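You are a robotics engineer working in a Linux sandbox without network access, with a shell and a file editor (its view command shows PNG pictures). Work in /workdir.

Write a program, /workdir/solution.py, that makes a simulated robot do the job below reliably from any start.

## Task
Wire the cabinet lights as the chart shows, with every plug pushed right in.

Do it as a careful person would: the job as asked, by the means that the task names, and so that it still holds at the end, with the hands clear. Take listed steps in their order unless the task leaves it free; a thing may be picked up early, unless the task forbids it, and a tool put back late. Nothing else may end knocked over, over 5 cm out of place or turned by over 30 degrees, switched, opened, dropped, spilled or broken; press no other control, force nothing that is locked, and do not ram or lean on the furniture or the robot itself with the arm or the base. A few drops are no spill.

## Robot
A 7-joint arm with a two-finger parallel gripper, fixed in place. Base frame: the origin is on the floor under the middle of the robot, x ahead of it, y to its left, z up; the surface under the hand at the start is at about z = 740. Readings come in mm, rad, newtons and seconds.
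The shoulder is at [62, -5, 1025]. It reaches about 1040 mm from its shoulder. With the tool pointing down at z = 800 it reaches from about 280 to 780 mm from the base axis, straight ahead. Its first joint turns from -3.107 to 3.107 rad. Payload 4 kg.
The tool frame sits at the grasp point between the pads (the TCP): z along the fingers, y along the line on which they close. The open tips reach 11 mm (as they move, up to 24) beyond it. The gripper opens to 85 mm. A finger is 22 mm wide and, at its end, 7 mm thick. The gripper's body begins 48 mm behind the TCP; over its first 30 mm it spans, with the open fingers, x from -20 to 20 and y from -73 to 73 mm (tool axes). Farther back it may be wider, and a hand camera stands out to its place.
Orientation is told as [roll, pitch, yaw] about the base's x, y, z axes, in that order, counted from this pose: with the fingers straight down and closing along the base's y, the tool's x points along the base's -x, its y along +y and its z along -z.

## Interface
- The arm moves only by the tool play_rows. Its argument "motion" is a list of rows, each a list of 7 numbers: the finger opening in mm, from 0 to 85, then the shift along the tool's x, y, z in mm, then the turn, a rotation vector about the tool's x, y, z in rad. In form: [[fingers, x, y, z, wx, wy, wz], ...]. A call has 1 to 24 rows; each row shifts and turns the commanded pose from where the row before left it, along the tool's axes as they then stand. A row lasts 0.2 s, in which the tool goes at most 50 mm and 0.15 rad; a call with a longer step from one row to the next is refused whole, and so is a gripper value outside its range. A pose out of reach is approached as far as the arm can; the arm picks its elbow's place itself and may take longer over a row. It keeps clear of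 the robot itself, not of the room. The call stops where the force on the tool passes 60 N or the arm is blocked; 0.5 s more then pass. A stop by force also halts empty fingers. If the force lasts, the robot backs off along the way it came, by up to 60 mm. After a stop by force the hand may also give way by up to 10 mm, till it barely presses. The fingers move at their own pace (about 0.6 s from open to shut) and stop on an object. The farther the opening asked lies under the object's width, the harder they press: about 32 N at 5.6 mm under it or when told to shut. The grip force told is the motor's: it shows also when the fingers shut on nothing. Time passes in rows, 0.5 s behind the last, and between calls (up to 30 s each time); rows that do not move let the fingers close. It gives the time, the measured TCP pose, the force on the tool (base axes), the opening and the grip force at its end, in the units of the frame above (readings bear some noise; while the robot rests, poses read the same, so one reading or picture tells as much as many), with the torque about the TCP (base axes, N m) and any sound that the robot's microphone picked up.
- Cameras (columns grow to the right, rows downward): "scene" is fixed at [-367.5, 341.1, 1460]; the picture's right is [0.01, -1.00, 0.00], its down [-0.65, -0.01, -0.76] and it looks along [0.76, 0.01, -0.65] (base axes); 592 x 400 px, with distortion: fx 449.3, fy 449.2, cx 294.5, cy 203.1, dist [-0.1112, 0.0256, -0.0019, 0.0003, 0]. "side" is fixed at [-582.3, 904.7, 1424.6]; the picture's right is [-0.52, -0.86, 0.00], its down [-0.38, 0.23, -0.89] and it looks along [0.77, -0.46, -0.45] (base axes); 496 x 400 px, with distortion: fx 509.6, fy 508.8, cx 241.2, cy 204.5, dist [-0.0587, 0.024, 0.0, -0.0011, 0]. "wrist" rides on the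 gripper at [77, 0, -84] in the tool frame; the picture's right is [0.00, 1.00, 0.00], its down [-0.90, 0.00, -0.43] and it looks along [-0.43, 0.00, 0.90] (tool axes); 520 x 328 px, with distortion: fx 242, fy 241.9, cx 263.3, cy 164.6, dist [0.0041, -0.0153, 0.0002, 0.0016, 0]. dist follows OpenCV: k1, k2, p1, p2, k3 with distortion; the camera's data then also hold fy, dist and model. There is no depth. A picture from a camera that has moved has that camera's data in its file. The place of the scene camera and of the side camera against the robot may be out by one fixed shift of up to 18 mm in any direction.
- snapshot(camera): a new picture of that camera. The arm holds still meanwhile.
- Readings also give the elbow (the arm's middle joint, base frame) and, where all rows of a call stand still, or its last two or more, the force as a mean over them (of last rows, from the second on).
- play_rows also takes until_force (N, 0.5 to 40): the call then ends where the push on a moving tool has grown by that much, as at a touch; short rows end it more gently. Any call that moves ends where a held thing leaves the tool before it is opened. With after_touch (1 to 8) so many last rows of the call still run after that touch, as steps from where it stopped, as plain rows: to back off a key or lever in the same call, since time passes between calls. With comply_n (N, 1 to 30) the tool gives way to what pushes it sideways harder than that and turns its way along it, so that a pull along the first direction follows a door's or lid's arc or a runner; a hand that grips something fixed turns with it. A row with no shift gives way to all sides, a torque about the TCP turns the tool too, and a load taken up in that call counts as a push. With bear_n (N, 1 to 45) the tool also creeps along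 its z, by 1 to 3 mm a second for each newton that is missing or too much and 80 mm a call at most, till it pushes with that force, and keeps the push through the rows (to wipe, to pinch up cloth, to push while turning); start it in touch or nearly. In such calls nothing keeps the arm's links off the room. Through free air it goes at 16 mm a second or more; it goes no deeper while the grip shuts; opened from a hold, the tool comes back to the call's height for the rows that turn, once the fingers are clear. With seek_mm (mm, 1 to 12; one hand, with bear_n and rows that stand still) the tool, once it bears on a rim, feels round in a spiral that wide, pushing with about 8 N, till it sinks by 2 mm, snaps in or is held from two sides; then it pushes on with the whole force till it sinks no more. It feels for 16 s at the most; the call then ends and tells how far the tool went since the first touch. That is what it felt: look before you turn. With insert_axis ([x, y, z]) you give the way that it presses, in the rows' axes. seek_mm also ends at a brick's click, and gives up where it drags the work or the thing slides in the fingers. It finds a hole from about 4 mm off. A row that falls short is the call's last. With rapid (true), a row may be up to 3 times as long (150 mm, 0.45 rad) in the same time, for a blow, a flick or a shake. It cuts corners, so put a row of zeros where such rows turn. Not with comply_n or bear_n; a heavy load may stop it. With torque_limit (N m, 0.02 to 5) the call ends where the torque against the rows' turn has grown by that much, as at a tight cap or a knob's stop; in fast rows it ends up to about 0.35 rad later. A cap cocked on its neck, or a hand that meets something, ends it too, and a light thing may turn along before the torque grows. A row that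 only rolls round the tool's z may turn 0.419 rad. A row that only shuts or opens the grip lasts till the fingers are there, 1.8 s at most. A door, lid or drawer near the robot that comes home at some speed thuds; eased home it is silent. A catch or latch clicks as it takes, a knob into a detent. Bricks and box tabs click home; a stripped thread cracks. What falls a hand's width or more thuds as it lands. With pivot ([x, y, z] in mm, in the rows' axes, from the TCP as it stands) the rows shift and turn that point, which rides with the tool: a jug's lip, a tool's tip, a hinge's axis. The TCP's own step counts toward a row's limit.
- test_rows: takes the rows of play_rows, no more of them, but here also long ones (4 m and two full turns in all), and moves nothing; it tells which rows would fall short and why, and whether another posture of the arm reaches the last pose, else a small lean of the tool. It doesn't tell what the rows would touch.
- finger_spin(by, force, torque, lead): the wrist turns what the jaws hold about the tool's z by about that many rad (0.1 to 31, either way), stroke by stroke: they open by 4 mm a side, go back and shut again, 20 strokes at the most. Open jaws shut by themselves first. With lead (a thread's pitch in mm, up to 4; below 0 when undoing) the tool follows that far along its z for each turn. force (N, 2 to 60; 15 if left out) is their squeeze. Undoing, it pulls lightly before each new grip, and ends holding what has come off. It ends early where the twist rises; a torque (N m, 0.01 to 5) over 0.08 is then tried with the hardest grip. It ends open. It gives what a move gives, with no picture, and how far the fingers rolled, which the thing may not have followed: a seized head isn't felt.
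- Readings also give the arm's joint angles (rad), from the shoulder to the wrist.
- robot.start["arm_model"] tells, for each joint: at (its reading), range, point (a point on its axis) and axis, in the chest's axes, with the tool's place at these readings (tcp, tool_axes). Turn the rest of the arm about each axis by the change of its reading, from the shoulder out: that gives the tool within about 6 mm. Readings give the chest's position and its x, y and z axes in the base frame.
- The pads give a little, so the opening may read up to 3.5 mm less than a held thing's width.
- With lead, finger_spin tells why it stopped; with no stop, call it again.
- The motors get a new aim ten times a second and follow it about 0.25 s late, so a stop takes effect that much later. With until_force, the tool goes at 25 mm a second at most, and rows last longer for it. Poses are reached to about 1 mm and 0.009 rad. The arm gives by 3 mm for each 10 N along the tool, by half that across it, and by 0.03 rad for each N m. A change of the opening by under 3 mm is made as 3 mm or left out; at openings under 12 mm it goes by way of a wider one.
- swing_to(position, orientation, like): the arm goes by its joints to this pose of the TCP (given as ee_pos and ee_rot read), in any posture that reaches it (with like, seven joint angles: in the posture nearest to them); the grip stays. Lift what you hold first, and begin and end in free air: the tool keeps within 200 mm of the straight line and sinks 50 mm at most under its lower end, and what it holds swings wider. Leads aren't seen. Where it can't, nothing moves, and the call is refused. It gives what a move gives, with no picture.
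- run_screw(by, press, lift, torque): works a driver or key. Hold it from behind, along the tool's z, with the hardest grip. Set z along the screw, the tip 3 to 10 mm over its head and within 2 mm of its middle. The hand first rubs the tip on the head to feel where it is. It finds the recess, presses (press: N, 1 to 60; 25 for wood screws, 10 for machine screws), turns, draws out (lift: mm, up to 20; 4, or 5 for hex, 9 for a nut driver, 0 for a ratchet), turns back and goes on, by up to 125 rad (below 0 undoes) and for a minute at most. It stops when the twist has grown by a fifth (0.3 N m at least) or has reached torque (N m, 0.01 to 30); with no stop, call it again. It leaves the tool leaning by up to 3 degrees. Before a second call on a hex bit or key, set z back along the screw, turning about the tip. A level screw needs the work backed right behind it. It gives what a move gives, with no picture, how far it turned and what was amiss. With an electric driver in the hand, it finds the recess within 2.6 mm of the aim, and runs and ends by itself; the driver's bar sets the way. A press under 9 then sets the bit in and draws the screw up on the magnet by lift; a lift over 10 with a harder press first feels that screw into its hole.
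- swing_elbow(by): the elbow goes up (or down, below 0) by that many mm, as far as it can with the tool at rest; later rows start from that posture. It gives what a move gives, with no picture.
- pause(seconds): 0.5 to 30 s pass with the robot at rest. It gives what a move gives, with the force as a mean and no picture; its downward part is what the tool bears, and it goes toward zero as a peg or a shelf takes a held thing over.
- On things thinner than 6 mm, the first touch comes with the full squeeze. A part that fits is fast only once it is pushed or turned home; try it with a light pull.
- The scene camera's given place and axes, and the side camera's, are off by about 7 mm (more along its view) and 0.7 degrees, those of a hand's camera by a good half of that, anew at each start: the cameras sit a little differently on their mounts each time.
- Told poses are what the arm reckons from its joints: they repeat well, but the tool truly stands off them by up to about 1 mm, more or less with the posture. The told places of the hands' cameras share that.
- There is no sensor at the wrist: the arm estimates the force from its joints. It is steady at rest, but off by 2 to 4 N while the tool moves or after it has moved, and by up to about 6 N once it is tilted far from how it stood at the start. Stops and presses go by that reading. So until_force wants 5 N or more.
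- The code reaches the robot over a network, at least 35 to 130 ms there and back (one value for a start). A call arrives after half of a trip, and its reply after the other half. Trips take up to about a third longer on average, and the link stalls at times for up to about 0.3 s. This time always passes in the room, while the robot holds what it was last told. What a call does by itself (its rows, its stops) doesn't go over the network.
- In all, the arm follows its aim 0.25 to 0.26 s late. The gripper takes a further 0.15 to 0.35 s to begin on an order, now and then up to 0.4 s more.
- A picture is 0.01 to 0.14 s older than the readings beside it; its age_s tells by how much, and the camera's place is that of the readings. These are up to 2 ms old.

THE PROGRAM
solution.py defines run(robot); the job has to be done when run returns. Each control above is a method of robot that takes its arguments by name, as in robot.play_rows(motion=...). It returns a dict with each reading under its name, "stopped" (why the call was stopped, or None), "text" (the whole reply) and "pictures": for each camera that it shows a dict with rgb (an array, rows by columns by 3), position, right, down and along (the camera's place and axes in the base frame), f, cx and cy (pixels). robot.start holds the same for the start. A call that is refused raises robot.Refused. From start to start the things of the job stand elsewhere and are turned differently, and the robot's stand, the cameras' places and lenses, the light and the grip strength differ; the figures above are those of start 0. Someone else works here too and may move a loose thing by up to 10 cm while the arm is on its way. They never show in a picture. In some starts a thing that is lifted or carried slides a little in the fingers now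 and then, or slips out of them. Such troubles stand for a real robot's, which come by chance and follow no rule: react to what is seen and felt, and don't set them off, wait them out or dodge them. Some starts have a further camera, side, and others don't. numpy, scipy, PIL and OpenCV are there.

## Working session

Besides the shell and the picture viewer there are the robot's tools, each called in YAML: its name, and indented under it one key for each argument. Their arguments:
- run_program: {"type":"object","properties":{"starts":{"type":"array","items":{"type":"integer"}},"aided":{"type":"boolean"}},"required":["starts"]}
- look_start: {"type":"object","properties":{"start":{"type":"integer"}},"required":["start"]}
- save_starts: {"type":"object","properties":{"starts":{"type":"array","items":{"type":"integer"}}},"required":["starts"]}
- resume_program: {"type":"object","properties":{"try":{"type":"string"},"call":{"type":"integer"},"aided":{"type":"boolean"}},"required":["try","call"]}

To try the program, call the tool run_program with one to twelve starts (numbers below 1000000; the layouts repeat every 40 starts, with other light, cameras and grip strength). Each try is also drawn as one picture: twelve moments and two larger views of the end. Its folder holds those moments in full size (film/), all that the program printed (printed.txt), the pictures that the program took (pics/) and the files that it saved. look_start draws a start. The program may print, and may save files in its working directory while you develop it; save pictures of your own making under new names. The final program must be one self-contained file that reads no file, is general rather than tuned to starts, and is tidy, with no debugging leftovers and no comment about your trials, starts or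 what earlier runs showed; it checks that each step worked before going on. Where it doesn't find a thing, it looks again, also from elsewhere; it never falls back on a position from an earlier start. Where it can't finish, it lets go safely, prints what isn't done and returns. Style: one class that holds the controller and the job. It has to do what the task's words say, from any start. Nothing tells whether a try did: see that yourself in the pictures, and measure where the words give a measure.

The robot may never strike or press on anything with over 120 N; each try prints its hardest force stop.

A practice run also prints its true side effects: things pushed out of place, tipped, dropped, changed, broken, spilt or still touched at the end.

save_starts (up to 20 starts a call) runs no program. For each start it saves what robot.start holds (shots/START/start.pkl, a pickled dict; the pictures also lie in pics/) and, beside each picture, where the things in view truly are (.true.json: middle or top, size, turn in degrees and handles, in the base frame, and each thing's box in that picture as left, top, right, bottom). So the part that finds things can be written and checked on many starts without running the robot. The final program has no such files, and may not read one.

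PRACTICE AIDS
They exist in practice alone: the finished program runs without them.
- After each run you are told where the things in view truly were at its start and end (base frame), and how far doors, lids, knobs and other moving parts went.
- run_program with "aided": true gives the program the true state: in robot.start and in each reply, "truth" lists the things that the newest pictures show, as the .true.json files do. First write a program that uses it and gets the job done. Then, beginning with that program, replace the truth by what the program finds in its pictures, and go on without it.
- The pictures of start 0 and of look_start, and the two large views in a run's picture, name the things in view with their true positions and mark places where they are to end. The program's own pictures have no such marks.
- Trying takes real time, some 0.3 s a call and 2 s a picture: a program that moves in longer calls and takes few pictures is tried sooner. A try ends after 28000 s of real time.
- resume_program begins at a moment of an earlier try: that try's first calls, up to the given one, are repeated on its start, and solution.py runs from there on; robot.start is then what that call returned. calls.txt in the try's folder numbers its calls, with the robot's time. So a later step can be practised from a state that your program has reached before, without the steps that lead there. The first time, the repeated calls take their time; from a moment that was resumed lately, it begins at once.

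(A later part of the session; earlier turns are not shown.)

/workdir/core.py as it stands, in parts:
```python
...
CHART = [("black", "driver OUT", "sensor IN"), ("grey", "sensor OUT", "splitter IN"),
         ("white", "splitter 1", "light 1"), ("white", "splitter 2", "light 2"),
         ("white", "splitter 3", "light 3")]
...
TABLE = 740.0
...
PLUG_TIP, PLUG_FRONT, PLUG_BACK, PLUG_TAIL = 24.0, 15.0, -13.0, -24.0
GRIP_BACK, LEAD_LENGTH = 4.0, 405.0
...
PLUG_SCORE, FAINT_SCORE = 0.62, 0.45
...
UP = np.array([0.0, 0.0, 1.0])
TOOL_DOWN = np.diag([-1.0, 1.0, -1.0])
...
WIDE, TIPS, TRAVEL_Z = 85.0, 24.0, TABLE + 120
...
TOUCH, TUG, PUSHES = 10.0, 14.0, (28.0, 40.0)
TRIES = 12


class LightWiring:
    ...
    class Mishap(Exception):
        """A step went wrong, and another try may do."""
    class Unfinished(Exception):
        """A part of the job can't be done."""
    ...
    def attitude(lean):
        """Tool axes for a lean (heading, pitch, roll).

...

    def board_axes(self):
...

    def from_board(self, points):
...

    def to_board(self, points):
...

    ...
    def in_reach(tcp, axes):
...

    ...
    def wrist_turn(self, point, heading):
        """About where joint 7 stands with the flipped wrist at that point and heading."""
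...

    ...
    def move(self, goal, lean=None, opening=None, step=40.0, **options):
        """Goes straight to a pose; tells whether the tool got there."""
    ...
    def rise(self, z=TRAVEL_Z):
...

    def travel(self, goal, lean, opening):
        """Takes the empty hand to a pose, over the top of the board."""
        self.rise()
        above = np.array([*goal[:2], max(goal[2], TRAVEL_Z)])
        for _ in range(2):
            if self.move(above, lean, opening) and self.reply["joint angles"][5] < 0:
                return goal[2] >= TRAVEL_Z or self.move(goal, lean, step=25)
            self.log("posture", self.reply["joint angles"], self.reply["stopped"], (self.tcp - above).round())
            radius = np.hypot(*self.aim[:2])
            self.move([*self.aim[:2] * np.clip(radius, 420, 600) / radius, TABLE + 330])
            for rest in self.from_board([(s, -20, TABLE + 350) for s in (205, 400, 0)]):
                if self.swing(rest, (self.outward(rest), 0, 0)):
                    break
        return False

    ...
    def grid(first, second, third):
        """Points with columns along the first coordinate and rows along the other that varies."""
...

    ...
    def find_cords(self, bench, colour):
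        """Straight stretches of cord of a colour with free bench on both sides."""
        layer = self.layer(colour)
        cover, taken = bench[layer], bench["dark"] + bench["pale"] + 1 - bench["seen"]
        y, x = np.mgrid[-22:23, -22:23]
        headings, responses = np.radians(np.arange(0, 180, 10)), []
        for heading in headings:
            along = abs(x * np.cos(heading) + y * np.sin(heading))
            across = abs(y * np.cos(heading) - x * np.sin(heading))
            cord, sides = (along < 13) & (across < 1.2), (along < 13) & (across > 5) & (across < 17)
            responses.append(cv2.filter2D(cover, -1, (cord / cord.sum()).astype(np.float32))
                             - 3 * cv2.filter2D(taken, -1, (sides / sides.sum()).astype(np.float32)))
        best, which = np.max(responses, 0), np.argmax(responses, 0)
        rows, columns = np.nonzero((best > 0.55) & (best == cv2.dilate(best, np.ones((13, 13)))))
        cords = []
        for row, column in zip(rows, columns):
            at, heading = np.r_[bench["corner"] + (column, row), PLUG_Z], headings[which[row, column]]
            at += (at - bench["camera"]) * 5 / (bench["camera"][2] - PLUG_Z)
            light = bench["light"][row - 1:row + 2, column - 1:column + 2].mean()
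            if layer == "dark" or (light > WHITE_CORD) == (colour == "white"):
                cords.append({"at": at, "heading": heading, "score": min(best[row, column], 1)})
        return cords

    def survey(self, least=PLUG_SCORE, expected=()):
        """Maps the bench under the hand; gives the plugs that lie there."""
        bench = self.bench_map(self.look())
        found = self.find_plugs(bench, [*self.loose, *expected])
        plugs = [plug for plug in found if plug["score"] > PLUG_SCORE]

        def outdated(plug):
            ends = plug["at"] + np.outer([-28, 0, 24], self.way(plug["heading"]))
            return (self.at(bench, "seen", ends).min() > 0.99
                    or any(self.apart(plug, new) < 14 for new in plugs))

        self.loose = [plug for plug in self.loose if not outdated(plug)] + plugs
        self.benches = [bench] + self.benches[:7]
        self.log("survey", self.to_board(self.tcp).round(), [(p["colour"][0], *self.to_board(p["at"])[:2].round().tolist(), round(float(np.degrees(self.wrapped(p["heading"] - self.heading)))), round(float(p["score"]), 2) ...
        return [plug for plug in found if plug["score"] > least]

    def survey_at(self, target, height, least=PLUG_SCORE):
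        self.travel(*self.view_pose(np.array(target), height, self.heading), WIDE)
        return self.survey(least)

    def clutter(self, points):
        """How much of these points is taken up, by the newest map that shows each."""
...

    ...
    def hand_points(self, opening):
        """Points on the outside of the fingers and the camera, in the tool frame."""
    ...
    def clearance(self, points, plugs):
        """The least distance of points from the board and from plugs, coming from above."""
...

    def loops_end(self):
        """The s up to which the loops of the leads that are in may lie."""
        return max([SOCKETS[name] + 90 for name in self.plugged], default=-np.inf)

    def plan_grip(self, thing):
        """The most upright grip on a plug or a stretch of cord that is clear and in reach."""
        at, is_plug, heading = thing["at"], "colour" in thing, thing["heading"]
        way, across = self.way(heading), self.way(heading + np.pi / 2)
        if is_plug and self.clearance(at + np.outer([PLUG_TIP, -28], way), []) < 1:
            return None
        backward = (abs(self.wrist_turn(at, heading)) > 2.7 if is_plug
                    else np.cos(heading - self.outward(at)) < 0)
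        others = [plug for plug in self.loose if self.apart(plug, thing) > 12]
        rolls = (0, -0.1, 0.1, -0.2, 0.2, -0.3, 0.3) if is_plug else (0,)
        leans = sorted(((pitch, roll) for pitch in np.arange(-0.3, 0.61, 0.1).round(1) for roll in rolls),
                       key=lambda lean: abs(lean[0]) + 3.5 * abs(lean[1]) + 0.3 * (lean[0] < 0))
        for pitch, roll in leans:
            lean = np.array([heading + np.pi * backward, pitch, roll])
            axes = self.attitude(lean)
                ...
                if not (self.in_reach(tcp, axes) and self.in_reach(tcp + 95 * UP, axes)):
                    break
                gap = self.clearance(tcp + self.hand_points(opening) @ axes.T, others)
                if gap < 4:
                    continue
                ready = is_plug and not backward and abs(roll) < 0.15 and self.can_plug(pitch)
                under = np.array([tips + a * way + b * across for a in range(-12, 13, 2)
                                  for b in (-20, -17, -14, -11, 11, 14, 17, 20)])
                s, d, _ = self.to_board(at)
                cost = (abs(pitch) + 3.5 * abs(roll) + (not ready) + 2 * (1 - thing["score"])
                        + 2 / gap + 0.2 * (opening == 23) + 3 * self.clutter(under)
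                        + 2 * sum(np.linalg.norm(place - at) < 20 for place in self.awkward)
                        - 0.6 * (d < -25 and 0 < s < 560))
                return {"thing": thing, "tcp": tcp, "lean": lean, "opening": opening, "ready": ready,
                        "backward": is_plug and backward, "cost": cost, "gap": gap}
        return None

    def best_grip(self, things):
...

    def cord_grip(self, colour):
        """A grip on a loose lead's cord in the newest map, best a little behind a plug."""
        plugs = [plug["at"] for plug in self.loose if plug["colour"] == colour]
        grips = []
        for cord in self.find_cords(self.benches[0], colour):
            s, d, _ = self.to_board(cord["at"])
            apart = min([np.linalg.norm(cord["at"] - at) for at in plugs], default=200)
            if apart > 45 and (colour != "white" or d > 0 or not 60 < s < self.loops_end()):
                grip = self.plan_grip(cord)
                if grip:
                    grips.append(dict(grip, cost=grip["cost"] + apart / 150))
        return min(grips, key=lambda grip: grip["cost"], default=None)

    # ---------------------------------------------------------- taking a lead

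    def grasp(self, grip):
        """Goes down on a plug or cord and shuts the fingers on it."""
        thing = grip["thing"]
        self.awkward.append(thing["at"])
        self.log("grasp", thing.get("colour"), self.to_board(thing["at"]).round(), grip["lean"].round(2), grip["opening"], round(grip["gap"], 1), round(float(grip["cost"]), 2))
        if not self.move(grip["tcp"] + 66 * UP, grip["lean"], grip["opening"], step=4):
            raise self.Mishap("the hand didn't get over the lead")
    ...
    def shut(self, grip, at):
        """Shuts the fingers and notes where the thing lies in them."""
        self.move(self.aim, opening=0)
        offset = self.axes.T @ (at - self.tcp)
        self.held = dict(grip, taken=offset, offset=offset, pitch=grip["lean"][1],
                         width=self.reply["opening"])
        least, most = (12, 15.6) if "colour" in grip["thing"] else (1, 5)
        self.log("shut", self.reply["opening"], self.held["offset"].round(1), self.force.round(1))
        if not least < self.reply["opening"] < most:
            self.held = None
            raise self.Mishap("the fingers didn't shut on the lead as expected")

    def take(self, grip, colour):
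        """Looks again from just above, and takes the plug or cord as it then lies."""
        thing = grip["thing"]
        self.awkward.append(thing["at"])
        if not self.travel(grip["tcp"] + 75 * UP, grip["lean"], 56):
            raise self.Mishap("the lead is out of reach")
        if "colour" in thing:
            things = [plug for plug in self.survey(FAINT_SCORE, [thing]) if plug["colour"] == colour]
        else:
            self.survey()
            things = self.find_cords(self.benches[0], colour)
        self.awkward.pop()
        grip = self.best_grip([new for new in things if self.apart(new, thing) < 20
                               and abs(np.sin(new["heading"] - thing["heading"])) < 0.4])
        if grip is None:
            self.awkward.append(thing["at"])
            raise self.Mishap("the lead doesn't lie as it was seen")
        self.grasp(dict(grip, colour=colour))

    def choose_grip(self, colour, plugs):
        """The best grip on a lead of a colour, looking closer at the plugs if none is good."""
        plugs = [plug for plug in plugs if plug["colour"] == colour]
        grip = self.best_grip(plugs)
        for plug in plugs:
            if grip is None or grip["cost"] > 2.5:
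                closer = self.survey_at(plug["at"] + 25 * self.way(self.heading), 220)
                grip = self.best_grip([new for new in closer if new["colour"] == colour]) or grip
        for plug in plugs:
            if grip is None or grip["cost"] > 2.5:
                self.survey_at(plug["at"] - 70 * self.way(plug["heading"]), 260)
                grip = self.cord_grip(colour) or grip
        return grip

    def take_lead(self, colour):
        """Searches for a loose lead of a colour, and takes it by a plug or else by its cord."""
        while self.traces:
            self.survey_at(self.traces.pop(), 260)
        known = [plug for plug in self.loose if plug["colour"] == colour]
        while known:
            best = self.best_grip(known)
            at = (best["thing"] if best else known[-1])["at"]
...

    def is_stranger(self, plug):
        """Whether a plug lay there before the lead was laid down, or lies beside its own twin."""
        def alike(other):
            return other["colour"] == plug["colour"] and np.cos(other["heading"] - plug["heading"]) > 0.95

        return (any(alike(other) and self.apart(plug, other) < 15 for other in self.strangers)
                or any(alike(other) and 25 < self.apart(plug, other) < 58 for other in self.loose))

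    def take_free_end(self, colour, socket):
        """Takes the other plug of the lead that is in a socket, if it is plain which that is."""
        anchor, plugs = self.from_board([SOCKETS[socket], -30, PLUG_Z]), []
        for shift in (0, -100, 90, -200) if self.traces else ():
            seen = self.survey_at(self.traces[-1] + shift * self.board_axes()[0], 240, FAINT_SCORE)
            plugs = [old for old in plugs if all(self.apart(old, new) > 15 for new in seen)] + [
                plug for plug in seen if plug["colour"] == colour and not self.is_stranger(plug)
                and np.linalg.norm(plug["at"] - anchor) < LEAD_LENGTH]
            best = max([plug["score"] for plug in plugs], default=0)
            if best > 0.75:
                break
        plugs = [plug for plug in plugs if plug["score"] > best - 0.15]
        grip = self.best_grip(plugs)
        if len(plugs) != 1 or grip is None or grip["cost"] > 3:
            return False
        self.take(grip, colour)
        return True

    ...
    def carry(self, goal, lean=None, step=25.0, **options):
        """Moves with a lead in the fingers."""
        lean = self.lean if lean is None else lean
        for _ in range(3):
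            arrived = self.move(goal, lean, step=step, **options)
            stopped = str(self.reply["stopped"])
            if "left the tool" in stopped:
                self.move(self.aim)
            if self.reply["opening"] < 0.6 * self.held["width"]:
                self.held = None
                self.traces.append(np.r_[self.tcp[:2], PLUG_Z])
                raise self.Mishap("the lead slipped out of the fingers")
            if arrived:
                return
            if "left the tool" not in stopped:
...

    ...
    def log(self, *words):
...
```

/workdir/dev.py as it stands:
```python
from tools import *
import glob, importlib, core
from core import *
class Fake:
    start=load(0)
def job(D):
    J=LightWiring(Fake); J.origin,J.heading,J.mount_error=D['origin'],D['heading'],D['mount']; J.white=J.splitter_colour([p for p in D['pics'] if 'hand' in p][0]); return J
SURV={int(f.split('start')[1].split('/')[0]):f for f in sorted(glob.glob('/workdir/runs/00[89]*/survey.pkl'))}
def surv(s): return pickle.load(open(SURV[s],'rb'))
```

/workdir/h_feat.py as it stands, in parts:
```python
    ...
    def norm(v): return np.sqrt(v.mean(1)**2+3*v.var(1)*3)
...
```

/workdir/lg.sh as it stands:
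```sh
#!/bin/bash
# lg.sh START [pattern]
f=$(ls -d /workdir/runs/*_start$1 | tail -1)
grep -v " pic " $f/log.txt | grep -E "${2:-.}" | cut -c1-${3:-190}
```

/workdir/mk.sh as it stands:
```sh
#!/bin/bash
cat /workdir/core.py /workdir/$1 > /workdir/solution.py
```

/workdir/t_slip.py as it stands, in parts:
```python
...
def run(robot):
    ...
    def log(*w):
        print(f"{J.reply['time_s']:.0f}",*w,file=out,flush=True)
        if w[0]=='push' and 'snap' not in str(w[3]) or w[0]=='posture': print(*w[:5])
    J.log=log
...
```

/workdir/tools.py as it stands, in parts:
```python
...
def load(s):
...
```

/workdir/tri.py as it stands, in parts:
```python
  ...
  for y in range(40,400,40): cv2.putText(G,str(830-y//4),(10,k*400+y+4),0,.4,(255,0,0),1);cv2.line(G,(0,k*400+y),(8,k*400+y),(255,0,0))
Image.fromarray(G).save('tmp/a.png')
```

```bash
cd /workdir; for s in 7 11 16; do echo == $s; ./lg.sh $s "DROP|grasp|MISHAP|shut|survey" 175 | awk '/DROP/{n++; c=0} {c++} n>='$([ $s = 7 ] && echo 3 || echo 1)' && c<=13 && n<='$([ $s = 7 ] && echo 3 || echo 1) ; done; ./lg.sh 2 "DROP|grasp|MISHAP" 110 | awk '/DROP/{n++; c=0} {c++} n==2 && c<=9'
```

```text
== 7
446 DROP splitter 3 1 [ 716.   65. 1125.]
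450 MISHAP the lead slipped out of the fingers
454 survey [716.  61. 915.] [('w', 742.0, 73.0, -56, 0.64), ('w', 726.0, 77.0, -52, 0.66)]
456 survey [720.  90. 944.] [('w', 742.0, 72.0, -55, 0.71), ('w', 726.0, 77.0, -52, 0.64)]
458 survey [741.  94. 885.] [('w', 742.0, 73.0, -55, 0.73), ('w', 726.0, 77.0, -52, 0.67)]
461 survey [726.  98. 886.] [('w', 742.0, 73.0, -55, 0.75), ('w', 726.0, 77.0, -52, 0.68)]
464 survey [685.  28. 917.] [('w', 742.0, 72.0, -55, 0.69), ('w', 727.0, 77.0, -53, 0.61)]
466 survey [671.  30. 915.] [('w', 742.0, 72.0, -55, 0.67), ('w', 727.0, 77.0, -52, 0.61)]
471 survey [571. -24. 839.] []
471 MISHAP the lead doesn't lie as it was seen
477 survey [730.  80. 948.] [('w', 742.0, 72.0, -55, 0.72), ('w', 726.0, 77.0, -52, 0.64)]
480 survey [741.  94. 884.] [('w', 742.0, 73.0, -55, 0.72), ('w', 726.0, 77.0, -52, 0.66)]
482 survey [725.  99. 883.] [('w', 742.0, 72.0, -55, 0.74), ('w', 726.0, 77.0, -51, 0.67)]
== 11
69 DROP driver OUT 2 [ 105.   31. 1240.]
72 MISHAP the lead slipped out of the fingers
76 survey [103.  27. 915.] [('w', -214.0, 158.0, -12, 0.68), ('w', -170.0, 146.0, -12, 0.69)]
78 survey [239. -88. 916.] [('w', 557.0, 10.0, -16, 0.86)]
82 survey [558. 108. 958.] [('g', 506.0, 85.0, 26, 0.97), ('g', 466.0, 65.0, 26, 0.97)]
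86 survey [200. -85. 956.] [('w', 555.0, 9.0, -17, 0.87)]
90 survey [519. -65. 956.] [('g', 507.0, 85.0, 24, 0.97), ('w', 597.0, 1.0, -12, 0.97), ('w', 554.0, 10.0, -11, 0.96), ('g', 467.0, 66.0, 25, 0.94), ('w', 683.0, -35.0, 20, 0.
95 survey [-110.  -67.  955.] [('w', -169.0, 146.0, -14, 0.93), ('w', -212.0, 159.0, -13, 0.92)]
102 survey [697.  37. 979.] [('w', 724.0, -21.0, 20, 0.93), ('w', 649.0, 436.0, -175, 0.89)]
106 survey [ 99. 164. 956.] [('w', -170.0, 145.0, -14, 0.77)]
110 survey [340. 165. 956.] [('g', 509.0, 83.0, 23, 0.82)]
114 survey [-260.   43.  955.] [('w', -168.0, 145.0, -16, 0.98), ('w', -211.0, 157.0, -17, 0.96)]
118 survey [-91. 115. 956.] [('w', -170.0, 146.0, -14, 0.97), ('w', -212.0, 158.0, -14, 0.94)]
== 16
148 DROP sensor OUT 1 [ 538.   23. 1012.]
152 MISHAP the lead slipped out of the fingers
155 survey [538.  20. 916.] [('w', 576.0, 44.0, -11, 0.97), ('w', 619.0, 37.0, -11, 0.94), ('g', 493.0, 26.0, 16, 0.72), ('w', 258.0, 167.0, -89, 0.5), ('g', 478.0, 24.0, 22, 
157 survey [494.  57. 936.] [('w', 575.0, 44.0, -12, 0.95), ('w', 662.0, 132.0, 8, 0.93), ('w', 619.0, 37.0, -11, 0.91), ('w', 706.0, 139.0, 8, 0.88), ('g', 493.0, 26.0, 16, 0
159 survey [494.  60. 876.] [('w', 576.0, 44.0, -11, 0.94), ('w', 619.0, 36.0, -11, 0.91), ('w', 706.0, 140.0, 7, 0.85), ('w', 662.0, 133.0, 8, 0.84), ('g', 478.0, 23.0, 20, 0
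161 survey [479.  57. 876.] [('w', 576.0, 44.0, -11, 0.91), ('w', 619.0, 36.0, -11, 0.9), ('w', 663.0, 133.0, 7, 0.87), ('w', 707.0, 140.0, 7, 0.83), ('g', 479.0, 23.0, 20, 0.
164 survey [513. -45. 916.] [('w', 577.0, 44.0, -11, 0.97), ('g', 480.0, 23.0, 20, 0.72), ('g', 494.0, 26.0, 18, 0.69)]
168 survey [558. -54. 839.] [('w', 575.0, 45.0, -10, 0.95)]
168 MISHAP the lead doesn't lie as it was seen
172 survey [494.  57. 935.] [('w', 576.0, 45.0, -12, 0.93), ('w', 662.0, 133.0, 8, 0.93), ('w', 619.0, 37.0, -11, 0.9), ('w', 706.0, 140.0, 8, 0.83), ('g', 478.0, 23.0, 20, 0.
175 survey [478.  57. 876.] [('w', 576.0, 44.0, -11, 0.92), ('w', 619.0, 36.0, -12, 0.9), ('w', 663.0, 132.0, 8, 0.89), ('w', 706.0, 140.0, 7, 0.85), ('g', 479.0, 23.0, 20, 0.
177 survey [493.  60. 876.] [('w', 576.0, 44.0, -11, 0.94), ('w', 620.0, 36.0, -12, 0.93), ('w', 707.0, 140.0, 7, 0.84), ('w', 663.0, 133.0, 8, 0.84), ('g', 479.0, 23.0, 20, 0
180 survey [503. -46. 916.] [('w', 576.0, 45.0, -11, 0.96), ('g', 479.0, 24.0, 20, 0.74), ('g', 493.0, 26.0, 17, 0.67)]
502 DROP splitter 2 3 [ 461.  -54. 1176.]
505 MISHAP the lead slipped out of the fingers
538 grasp None [517. -30. 742.] [5.93 0.   0.  ] 16 14.2 0.68
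593 grasp white [647. -79. 747.] [5.81 0.   0.  ] 30 123.1 0.12
647 grasp white [494. -65. 747.] [4.71 0.   0.  ] 30 44.0 0.29
652 MISHAP the fingers met something on the way down
664 grasp white [494. -65. 747.] [4.7 0.  0. ] 30 44.0 2.27
670 MISHAP the fingers met something on the way down
730 grasp white [337. -77. 747.] [2.59 0.   0.  ] 30 19.1 -0.14
```

```bash
cd /workdir && python3 - <<'E'
from dev import *
ims=[]
for s,t in [(7,456),(7,464),(7,471),(11,76),(11,86),(16,155),(16,164),(16,168),(2,640),(2,725),(2,2150),(11,2330)]:
    D=pickle.load(open(f'runs/025_start{s}/survey.pkl','rb'))
    p=min(D['pics'],key=lambda p:abs(p['t']-t)); im=np.ascontiguousarray(p['rgb'][::-1,::-1])
    cv2.putText(im,f"{s}:{p['t']:.0f}",(5,im.shape[0]-6),0,.6,(255,0,0),2); ims.append(im)
grid(ims,4,'tmp/a.png',0.92)
E
```

```text
(no output)
```

View /workdir/tmp/a.png

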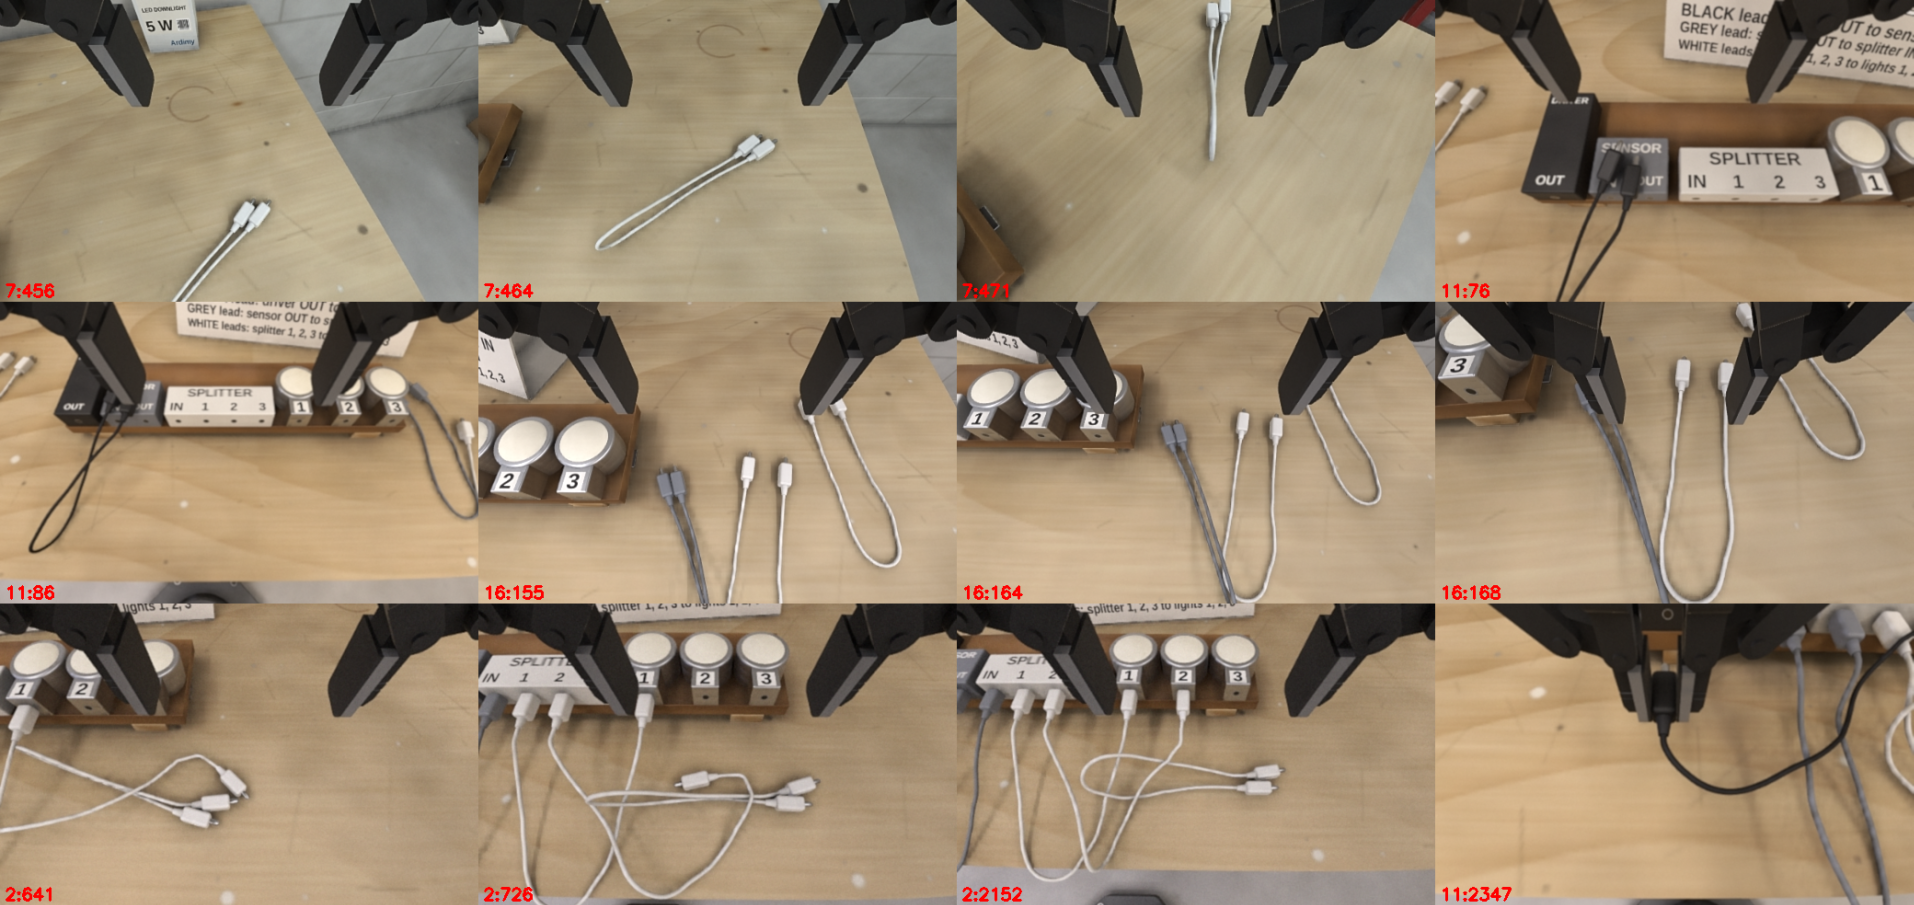

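```bash
cd /workdir && cp core.py tmp/core_v7.py && python3 - <<'E'
s=open('core.py').read()
def rep(a,b):
    global s
    assert s.count(a)==1,(s.count(a),a)
    s=s.replace(a,b)
rep('self.reply["joint angles"][5] < 0:','self.reply["joint angles"][5] < 0.2:')
rep("np.nonzero((best > 0.55) & (best == cv2.dilate(best, np.ones((13, 13)))))","np.nonzero((best > 0.3) & (best == cv2.dilate(best, np.ones((13, 13)))))")
rep('"""Straight stretches of cord of a colour with free bench on both sides."""','"""Straight stretches of cord of a colour, scored by the free bench on both sides."""')
rep("else (1, 5)","else (1, 9)")
rep("""        if is_plug and self.clearance(at + np.outer([PLUG_TIP, -28], way), []) < 1:
            return None
""","""        failures = sum(np.linalg.norm(place - at) < 20 for place in self.awkward)
        if failures > 2 or is_plug and self.clearance(at + np.outer([PLUG_TIP, -28], way), []) < 1:
            return None
""")
rep("""                s, d, _ = self.to_board(at)
                cost = (abs(pitch) + 3.5 * abs(roll) + (not ready) + 2 * (1 - thing["score"])
                        + 2 / gap + 0.2 * (opening == 23) + 3 * self.clutter(under)
                        + 2 * sum(np.linalg.norm(place - at) < 20 for place in self.awkward)
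                        - 0.6 * (d < -25 and 0 < s < 560))
""","""                cost = (abs(pitch) + 3.5 * abs(roll) + (not ready) + 2 * (1 - thing["score"])
                        + 2 / gap + 0.2 * (opening == 23) + 3 * self.clutter(under)
                        + 2 * failures - 0.6 * self.in_strip(at))
""")
rep('''    def loops_end(self):
''','''    def in_strip(self, point):
        s, d, _ = self.to_board(point)
        return d < -25 and 0 < s < 560

    def loops_end(self):
''')
a=s.index("    def cord_grip(self, colour):"); b=s.index("    # ---------------------------------------------------------- taking a lead")
s=s[:a]+'''    def cord_grip(self, colour, near=None):
        """A grip on a loose lead's cord in the newest map, best a little behind a plug."""
        plugs = [plug["at"] for plug in self.loose if plug["colour"] == colour]
        grips = []
        for cord in self.find_cords(self.benches[0], colour):
            s, d, _ = self.to_board(cord["at"])
            apart = min([np.linalg.norm(cord["at"] - at) for at in plugs], default=200)
            among_loops = colour == "white" and d < 0 and 60 < s < self.loops_end()
            if apart > 45 and not among_loops and (near is None or self.apart(cord, near) < 60):
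                grip = self.plan_grip(cord)
                if grip:
                    grips.append(dict(grip, cost=grip["cost"] + apart / 150))
        return min(grips, key=lambda grip: grip["cost"], default=None)

'''+s[b:]
a=s.index("    def take(self, grip, colour):"); b=s.index("    def is_stranger(self, plug):")
s=s[:a]+'''    def take(self, grip, colour):
        """Looks again from just above, and takes the plug or cord as it then lies."""
        thing = grip["thing"]
        if not self.travel(grip["tcp"] + 75 * UP, grip["lean"], 56):
            grip = None
        elif "colour" in thing:
            grip = self.best_grip([new for new in self.survey(colour, FAINT_SCORE, [thing])
                                   if self.apart(new, thing) < 20
                                   and abs(np.sin(new["heading"] - thing["heading"])) < 0.4])
        else:
            self.survey(colour)
            grip = self.cord_grip(colour, thing)
        if grip is None:
            self.awkward.append(thing["at"])
            raise self.Mishap("the lead can't be taken as it was seen")
        self.grasp(dict(grip, colour=colour))

    def draw_apart(self, plug):
        """Slides a plug away from what lies against it, with the shut finger tips on its top."""
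        way, across = self.way(plug["heading"]), self.way(plug["heading"] + np.pi / 2)
        sides = [self.clutter(plug["at"] + np.array([a * way + side * b * across for a in range(-12, 15)
                                                     for b in range(10, 22)])) for side in (-1, 1)]
        across *= np.sign(sides[0] - sides[1])
        backward = abs(self.wrist_turn(plug["at"], plug["heading"])) > 2
        lean = (plug["heading"] + np.pi * backward, 0, 0)
        start = plug["at"] + 3 * across + (TIPS + 4) * UP
        hand = self.hand_points(0) @ self.attitude(lean).T
        if max(sides) < 0.3 or not all(self.in_reach(tcp, TOOL_DOWN) and self.clearance(tcp + hand, []) > 4
                                       for tcp in (start, start + 40 * across)):
            return False
        self.log("draw", self.to_board(plug["at"]).round(), np.round(sides, 2))
        if not self.travel(start + 20 * UP, lean, 0):
            return False
        self.move(start, step=2, until_force=TUG)
        self.log("drawn", self.tcp[2] - start[2], self.force.round())
        self.move(self.aim + 40 * across, step=5)
        self.log("drawn", self.tcp[2] - start[2], self.force.round())
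        self.rise()
        return True

    def strays_first(self, plugs):
        """The plugs that lie in the strip, where they are in the way; else all."""
        return [plug for plug in plugs if self.in_strip(plug["at"])] or plugs

    def choose_grip(self, colour, plugs):
        """The best grip on one of these plugs; if none is good, looks closer and makes room."""
        plugs = self.strays_first(plugs)
        grip = self.best_grip(plugs)

        def look_closer(plug):
            seen = self.survey_at(plug["at"] + 25 * self.way(self.heading), 220, colour)
            return self.best_grip([new for new in seen if self.apart(new, plug) < 90])

        def make_room(plug):
            same = [new for new in self.loose if self.apart(new, plug) < 8]
            return same and self.draw_apart(same[0]) and look_closer(plug)

        def take_cord(plug):
            self.survey_at(plug["at"] - 70 * self.way(plug["heading"]), 260, colour)
            return self.cord_grip(colour)

        for remedy in (look_closer, make_room, take_cord):
            for plug in plugs:
                if grip is None or grip["cost"] > 2.5:
                    grip = remedy(plug) or grip
        return grip

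    def take_lead(self, colour):
        """Searches for a loose lead of a colour, and takes it by a plug or else by its cord."""
        while self.traces:
            self.survey_at(self.traces.pop(), 260, colour)
        known = [plug for plug in self.loose if plug["colour"] == colour]
        while known:
            first = self.strays_first(known)
            best = self.best_grip(first)
            at = (best["thing"] if best else first[-1])["at"]
            known = [plug for plug in known if np.linalg.norm(plug["at"] - at) > 100]
            plugs = self.survey_at(at + 40 * self.way(self.heading), 280, colour)
            grip = self.choose_grip(colour, plugs)
            if grip:
                return self.take(grip, colour)
        for by_cord in (False, True):
            for spot in self.spots[:]:
                self.spots.append(self.spots.pop(0))
                plugs = self.survey_at(self.from_board([*spot, TABLE]), 260 if by_cord else 300, colour)
                grip = self.cord_grip(colour) if by_cord else self.choose_grip(colour, plugs)
                if grip:
                    return self.take(grip, colour)
        raise self.Unfinished(f"no {colour} lead that can be taken was found")

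'''+s[b:]
rep('''    def survey(self, least=PLUG_SCORE, expected=()):
        """Maps the bench under the hand; gives the plugs that lie there."""''','''    def survey(self, colour, least=PLUG_SCORE, expected=()):
        """Maps the bench under the hand; gives the plugs of a colour that lie there."""''')
rep("""        return [plug for plug in found if plug["score"] > least]

    def survey_at(self, target, height, least=PLUG_SCORE):""","""        return [plug for plug in found if plug["colour"] == colour and plug["score"] > least]

    def survey_at(self, target, height, colour, least=PLUG_SCORE):""")
rep("return self.survey(least)","return self.survey(colour, least)")
rep("""            seen = self.survey_at(self.traces[-1] + shift * self.board_axes()[0], 240, FAINT_SCORE)
            plugs = [old for old in plugs if all(self.apart(old, new) > 15 for new in seen)] + [
                plug for plug in seen if plug["colour"] == colour and not self.is_stranger(plug)
                and np.linalg.norm(plug["at"] - anchor) < LEAD_LENGTH]
""","""            target = self.traces[-1] + shift * self.board_axes()[0]
            seen = self.survey_at(target, 240, colour, FAINT_SCORE)
            plugs = [old for old in plugs if all(self.apart(old, new) > 15 for new in seen)]
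            plugs += [plug for plug in seen if not self.is_stranger(plug)
                      and np.linalg.norm(plug["at"] - anchor) < LEAD_LENGTH]
""")
open('core.py','w').write(s)

import pickle
from tools import load
plans={
 2:{('driver OUT',3):1,('sensor OUT',1):.7},
 3:{('driver OUT',1):.8,('sensor OUT',3):1},
 4:{('driver OUT',2):.6,('sensor OUT',1):.9},
 5:{('driver OUT',2):.4,('sensor OUT',2):.8},
 7:{('driver OUT',1):.7,('sensor OUT',1):.7},
 9:{('driver OUT',1):.5,('sensor OUT',4):.4},
 11:{('driver OUT',2):.6,('sensor OUT',2):.7},
 16:{('driver OUT',2):.9,('sensor OUT',1):.4}}
K={tuple(round(float(x)) for x in load(s)['ee_pos']):p for s,p in plans.items()}
t=open('t_slip.py').read(); t=t[:t.index('PLANS={')]+"PLANS="+repr(K)+"\nCHART=CHART[:2]; TRIES=7; ROUNDS=1\n"
t=t.replace(" or w[0]=='posture'","")
open('t_slip2.py','w').write(t)
s=open('core.py').read()
rep("            for _ in range(3):\n                for line in CHART:","            for _ in range(ROUNDS):\n                for line in CHART:")
rep("TRIES = 12\n","TRIES, ROUNDS = 12, 3\n")
open('core.py','w').write(s)
E
./mk.sh t_slip2.py && python3 - <<'E'
from dev import *
np.set_printoptions(suppress=True, linewidth=200, legacy='1.25')
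for s,t,c in [(7,464,'white'),(7,471,'white'),(11,86,'black'),(16,164,'grey'),(16,168,'grey')]:
    D=pickle.load(open(f'runs/025_start{s}/survey.pkl','rb')); J=job(D)
    p=min(D['pics'],key=lambda p:abs(p['t']-t)); J.look=lambda:p; J.plugged=p['plugged']; J.travel=lambda *a:False; J.log=lambda *a: a[0]=='draw' and print(*a)
    P=J.survey(c); g=J.cord_grip(c); print(s,t,len(P),len(J.find_cords(J.benches[0],c)),g and (J.to_board(g['thing']['at']).round(),round(g['cost'],2)))
    for q in P: J.draw_apart(q)
E
```

```text
7 464 1 8 (array([660.,  23., 742.]), 3.08)
draw [742.  73. 747.] [0.01 0.84]
7 471 0 4 (array([606., -19., 742.]), 2.37)
11 86 0 19 (array([477., -62., 742.]), 1.85)
16 164 2 11 (array([558., -53., 742.]), 1.5)
draw [494.  26. 747.] [0.   0.99]
16 168 0 7 (array([527., -86., 742.]), 2.13)
```

```bash
cd /workdir && cat mk.sh && cat t_job.py && cat t_slip2.py && wc core.py
```

```text
#!/bin/bash
cat /workdir/core.py /workdir/$1 > /workdir/solution.py

import pickle, time
np.set_printoptions(suppress=True, linewidth=200, legacy='1.25')
def run(robot):
    J=LightWiring(robot); out=open('log.txt','w'); pics=[]
    def log(*w):
        print(f"{J.reply['time_s']:.0f}",*w,file=out,flush=True)
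        if w[0]=='push' and 'snap' not in str(w[3]) or w[0]=='posture': print(*w[:5])
    J.log=log
    look=J.look
    def look2(camera='wrist'):
        p=look(camera); pics.append(dict(p,plugged=set(J.plugged),t=J.reply['time_s'])); log('pic',len(pics)-1); return p
    J.look=look2
    put=J.put_down
    def put2():
        log('put_down',J.to_board(J.tcp).round(),J.held is not None,J.reply['stopped'],J.reply.get('heard'),J.reply['opening'],J.force.round()); put()
    J.put_down=put2
    note=J.note
    def note2(r):
        x=note(r)
        if r.get('heard') and 'snap' not in str(r['heard']) or r.get('stopped') and 'snap' not in str(r.get('heard')): log('note',r.get('heard'),str(r.get('stopped'))[:60],J.to_board(J.tcp).round(),J.force.round())
        return x
    J.note=note2
    try: J.work()
    finally: pickle.dump(dict(origin=J.origin,heading=J.heading,mount=J.mount_error,pics=pics),open('survey.pkl','wb'))
    print('plugged',len(J.plugged),'pics',len(pics))

import pickle, time
np.set_printoptions(suppress=True, linewidth=200, legacy='1.25')
def run(robot):
    J=LightWiring(robot); out=open('log.txt','w'); pics=[]
    def log(*w):
        print(f"{J.reply['time_s']:.0f}",*w,file=out,flush=True)
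        if w[0]=='push' and 'snap' not in str(w[3]): print(*w[:5])
    J.log=log
    look=J.look
    def look2(camera='wrist'):
        p=look(camera); pics.append(dict(p,plugged=set(J.plugged),t=J.reply['time_s'])); log('pic',len(pics)-1); return p
    J.look=look2
    put=J.put_down
    def put2():
        log('put_down',J.to_board(J.tcp).round(),J.held is not None,J.reply['stopped'],J.reply.get('heard'),J.reply['opening'],J.force.round()); put()
    J.put_down=put2
    note=J.note
    def note2(r):
        x=note(r)
        if r.get('heard') and 'snap' not in str(r['heard']) or r.get('stopped') and 'snap' not in str(r.get('heard')): log('note',r.get('heard'),str(r.get('stopped'))[:60],J.to_board(J.tcp).round(),J.force.round())
        return x
    J.note=note2
    plan=dict(PLANS[min(PLANS,key=lambda k:np.linalg.norm(np.array(k)-robot.start['ee_pos']))]); count={}
    carry=J.carry
    def carry2(goal,lean=None,step=25.,**o):
        k=J.sockets[0]; n=count.get(k,0); count[k]=n+1
        if (k,n) in plan:
            t=plan.pop((k,n)); lean=J.lean if lean is None else np.array(lean,float); turn=lean-J.lean; turn[0]=J.wrapped(turn[0])
            carry(J.aim+t*(goal-J.aim),J.lean+t*turn,step,**o); log('DROP',k,n,J.to_board(J.tcp).round())
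            J.move(J.aim,opening=30); J.move(J.aim,opening=0); return carry(J.aim)
        return carry(goal,lean,step,**o)
    J.carry=carry2
    push=J.push; weak=[2]
    def push2(socket,lift=0.):
        global PUSHES
        PUSHES=(28.,40.)
        if plan.get('weak')==socket and weak[0]: weak[0]-=1; PUSHES=(9.,)
        return push(socket,lift)
    J.push=push2
    try: J.work()
    finally: pickle.dump(dict(origin=J.origin,heading=J.heading,mount=J.mount_error,pics=pics),open('survey.pkl','wb'))
    print('plugged',len(J.plugged),'pics',len(pics))
PLANS={(117, 358, 1086): {('driver OUT', 3): 1, ('sensor OUT', 1): 0.7}, (440, -37, 1084): {('driver OUT', 1): 0.8, ('sensor OUT', 3): 1}, (398, 263, 1097): {('driver OUT', 2): 0.6, ('sensor OUT', 1): 0.9}, (183, 422, 1019): {('driver OUT', 2): 0.4, ('sensor OUT', 2): 0.8}, (527, 130, 1006): {('driver OUT', 1): 0.7, ('sensor OUT', 1): 0.7}, (460, -8, 1066): {('driver OUT', 1): 0.5, ('sensor OUT', 4): 0.4}, (455, 67, 1062): {('driver OUT', 2): 0.6, ('sensor OUT', 2): 0.7}, (457, 50, 1080): {('driver OUT', 2): 0.9, ('sensor OUT', 1): 0.4}}
CHART=CHART[:2]; TRIES=7; ROUNDS=1
 1166  7309 62584 core.py
```

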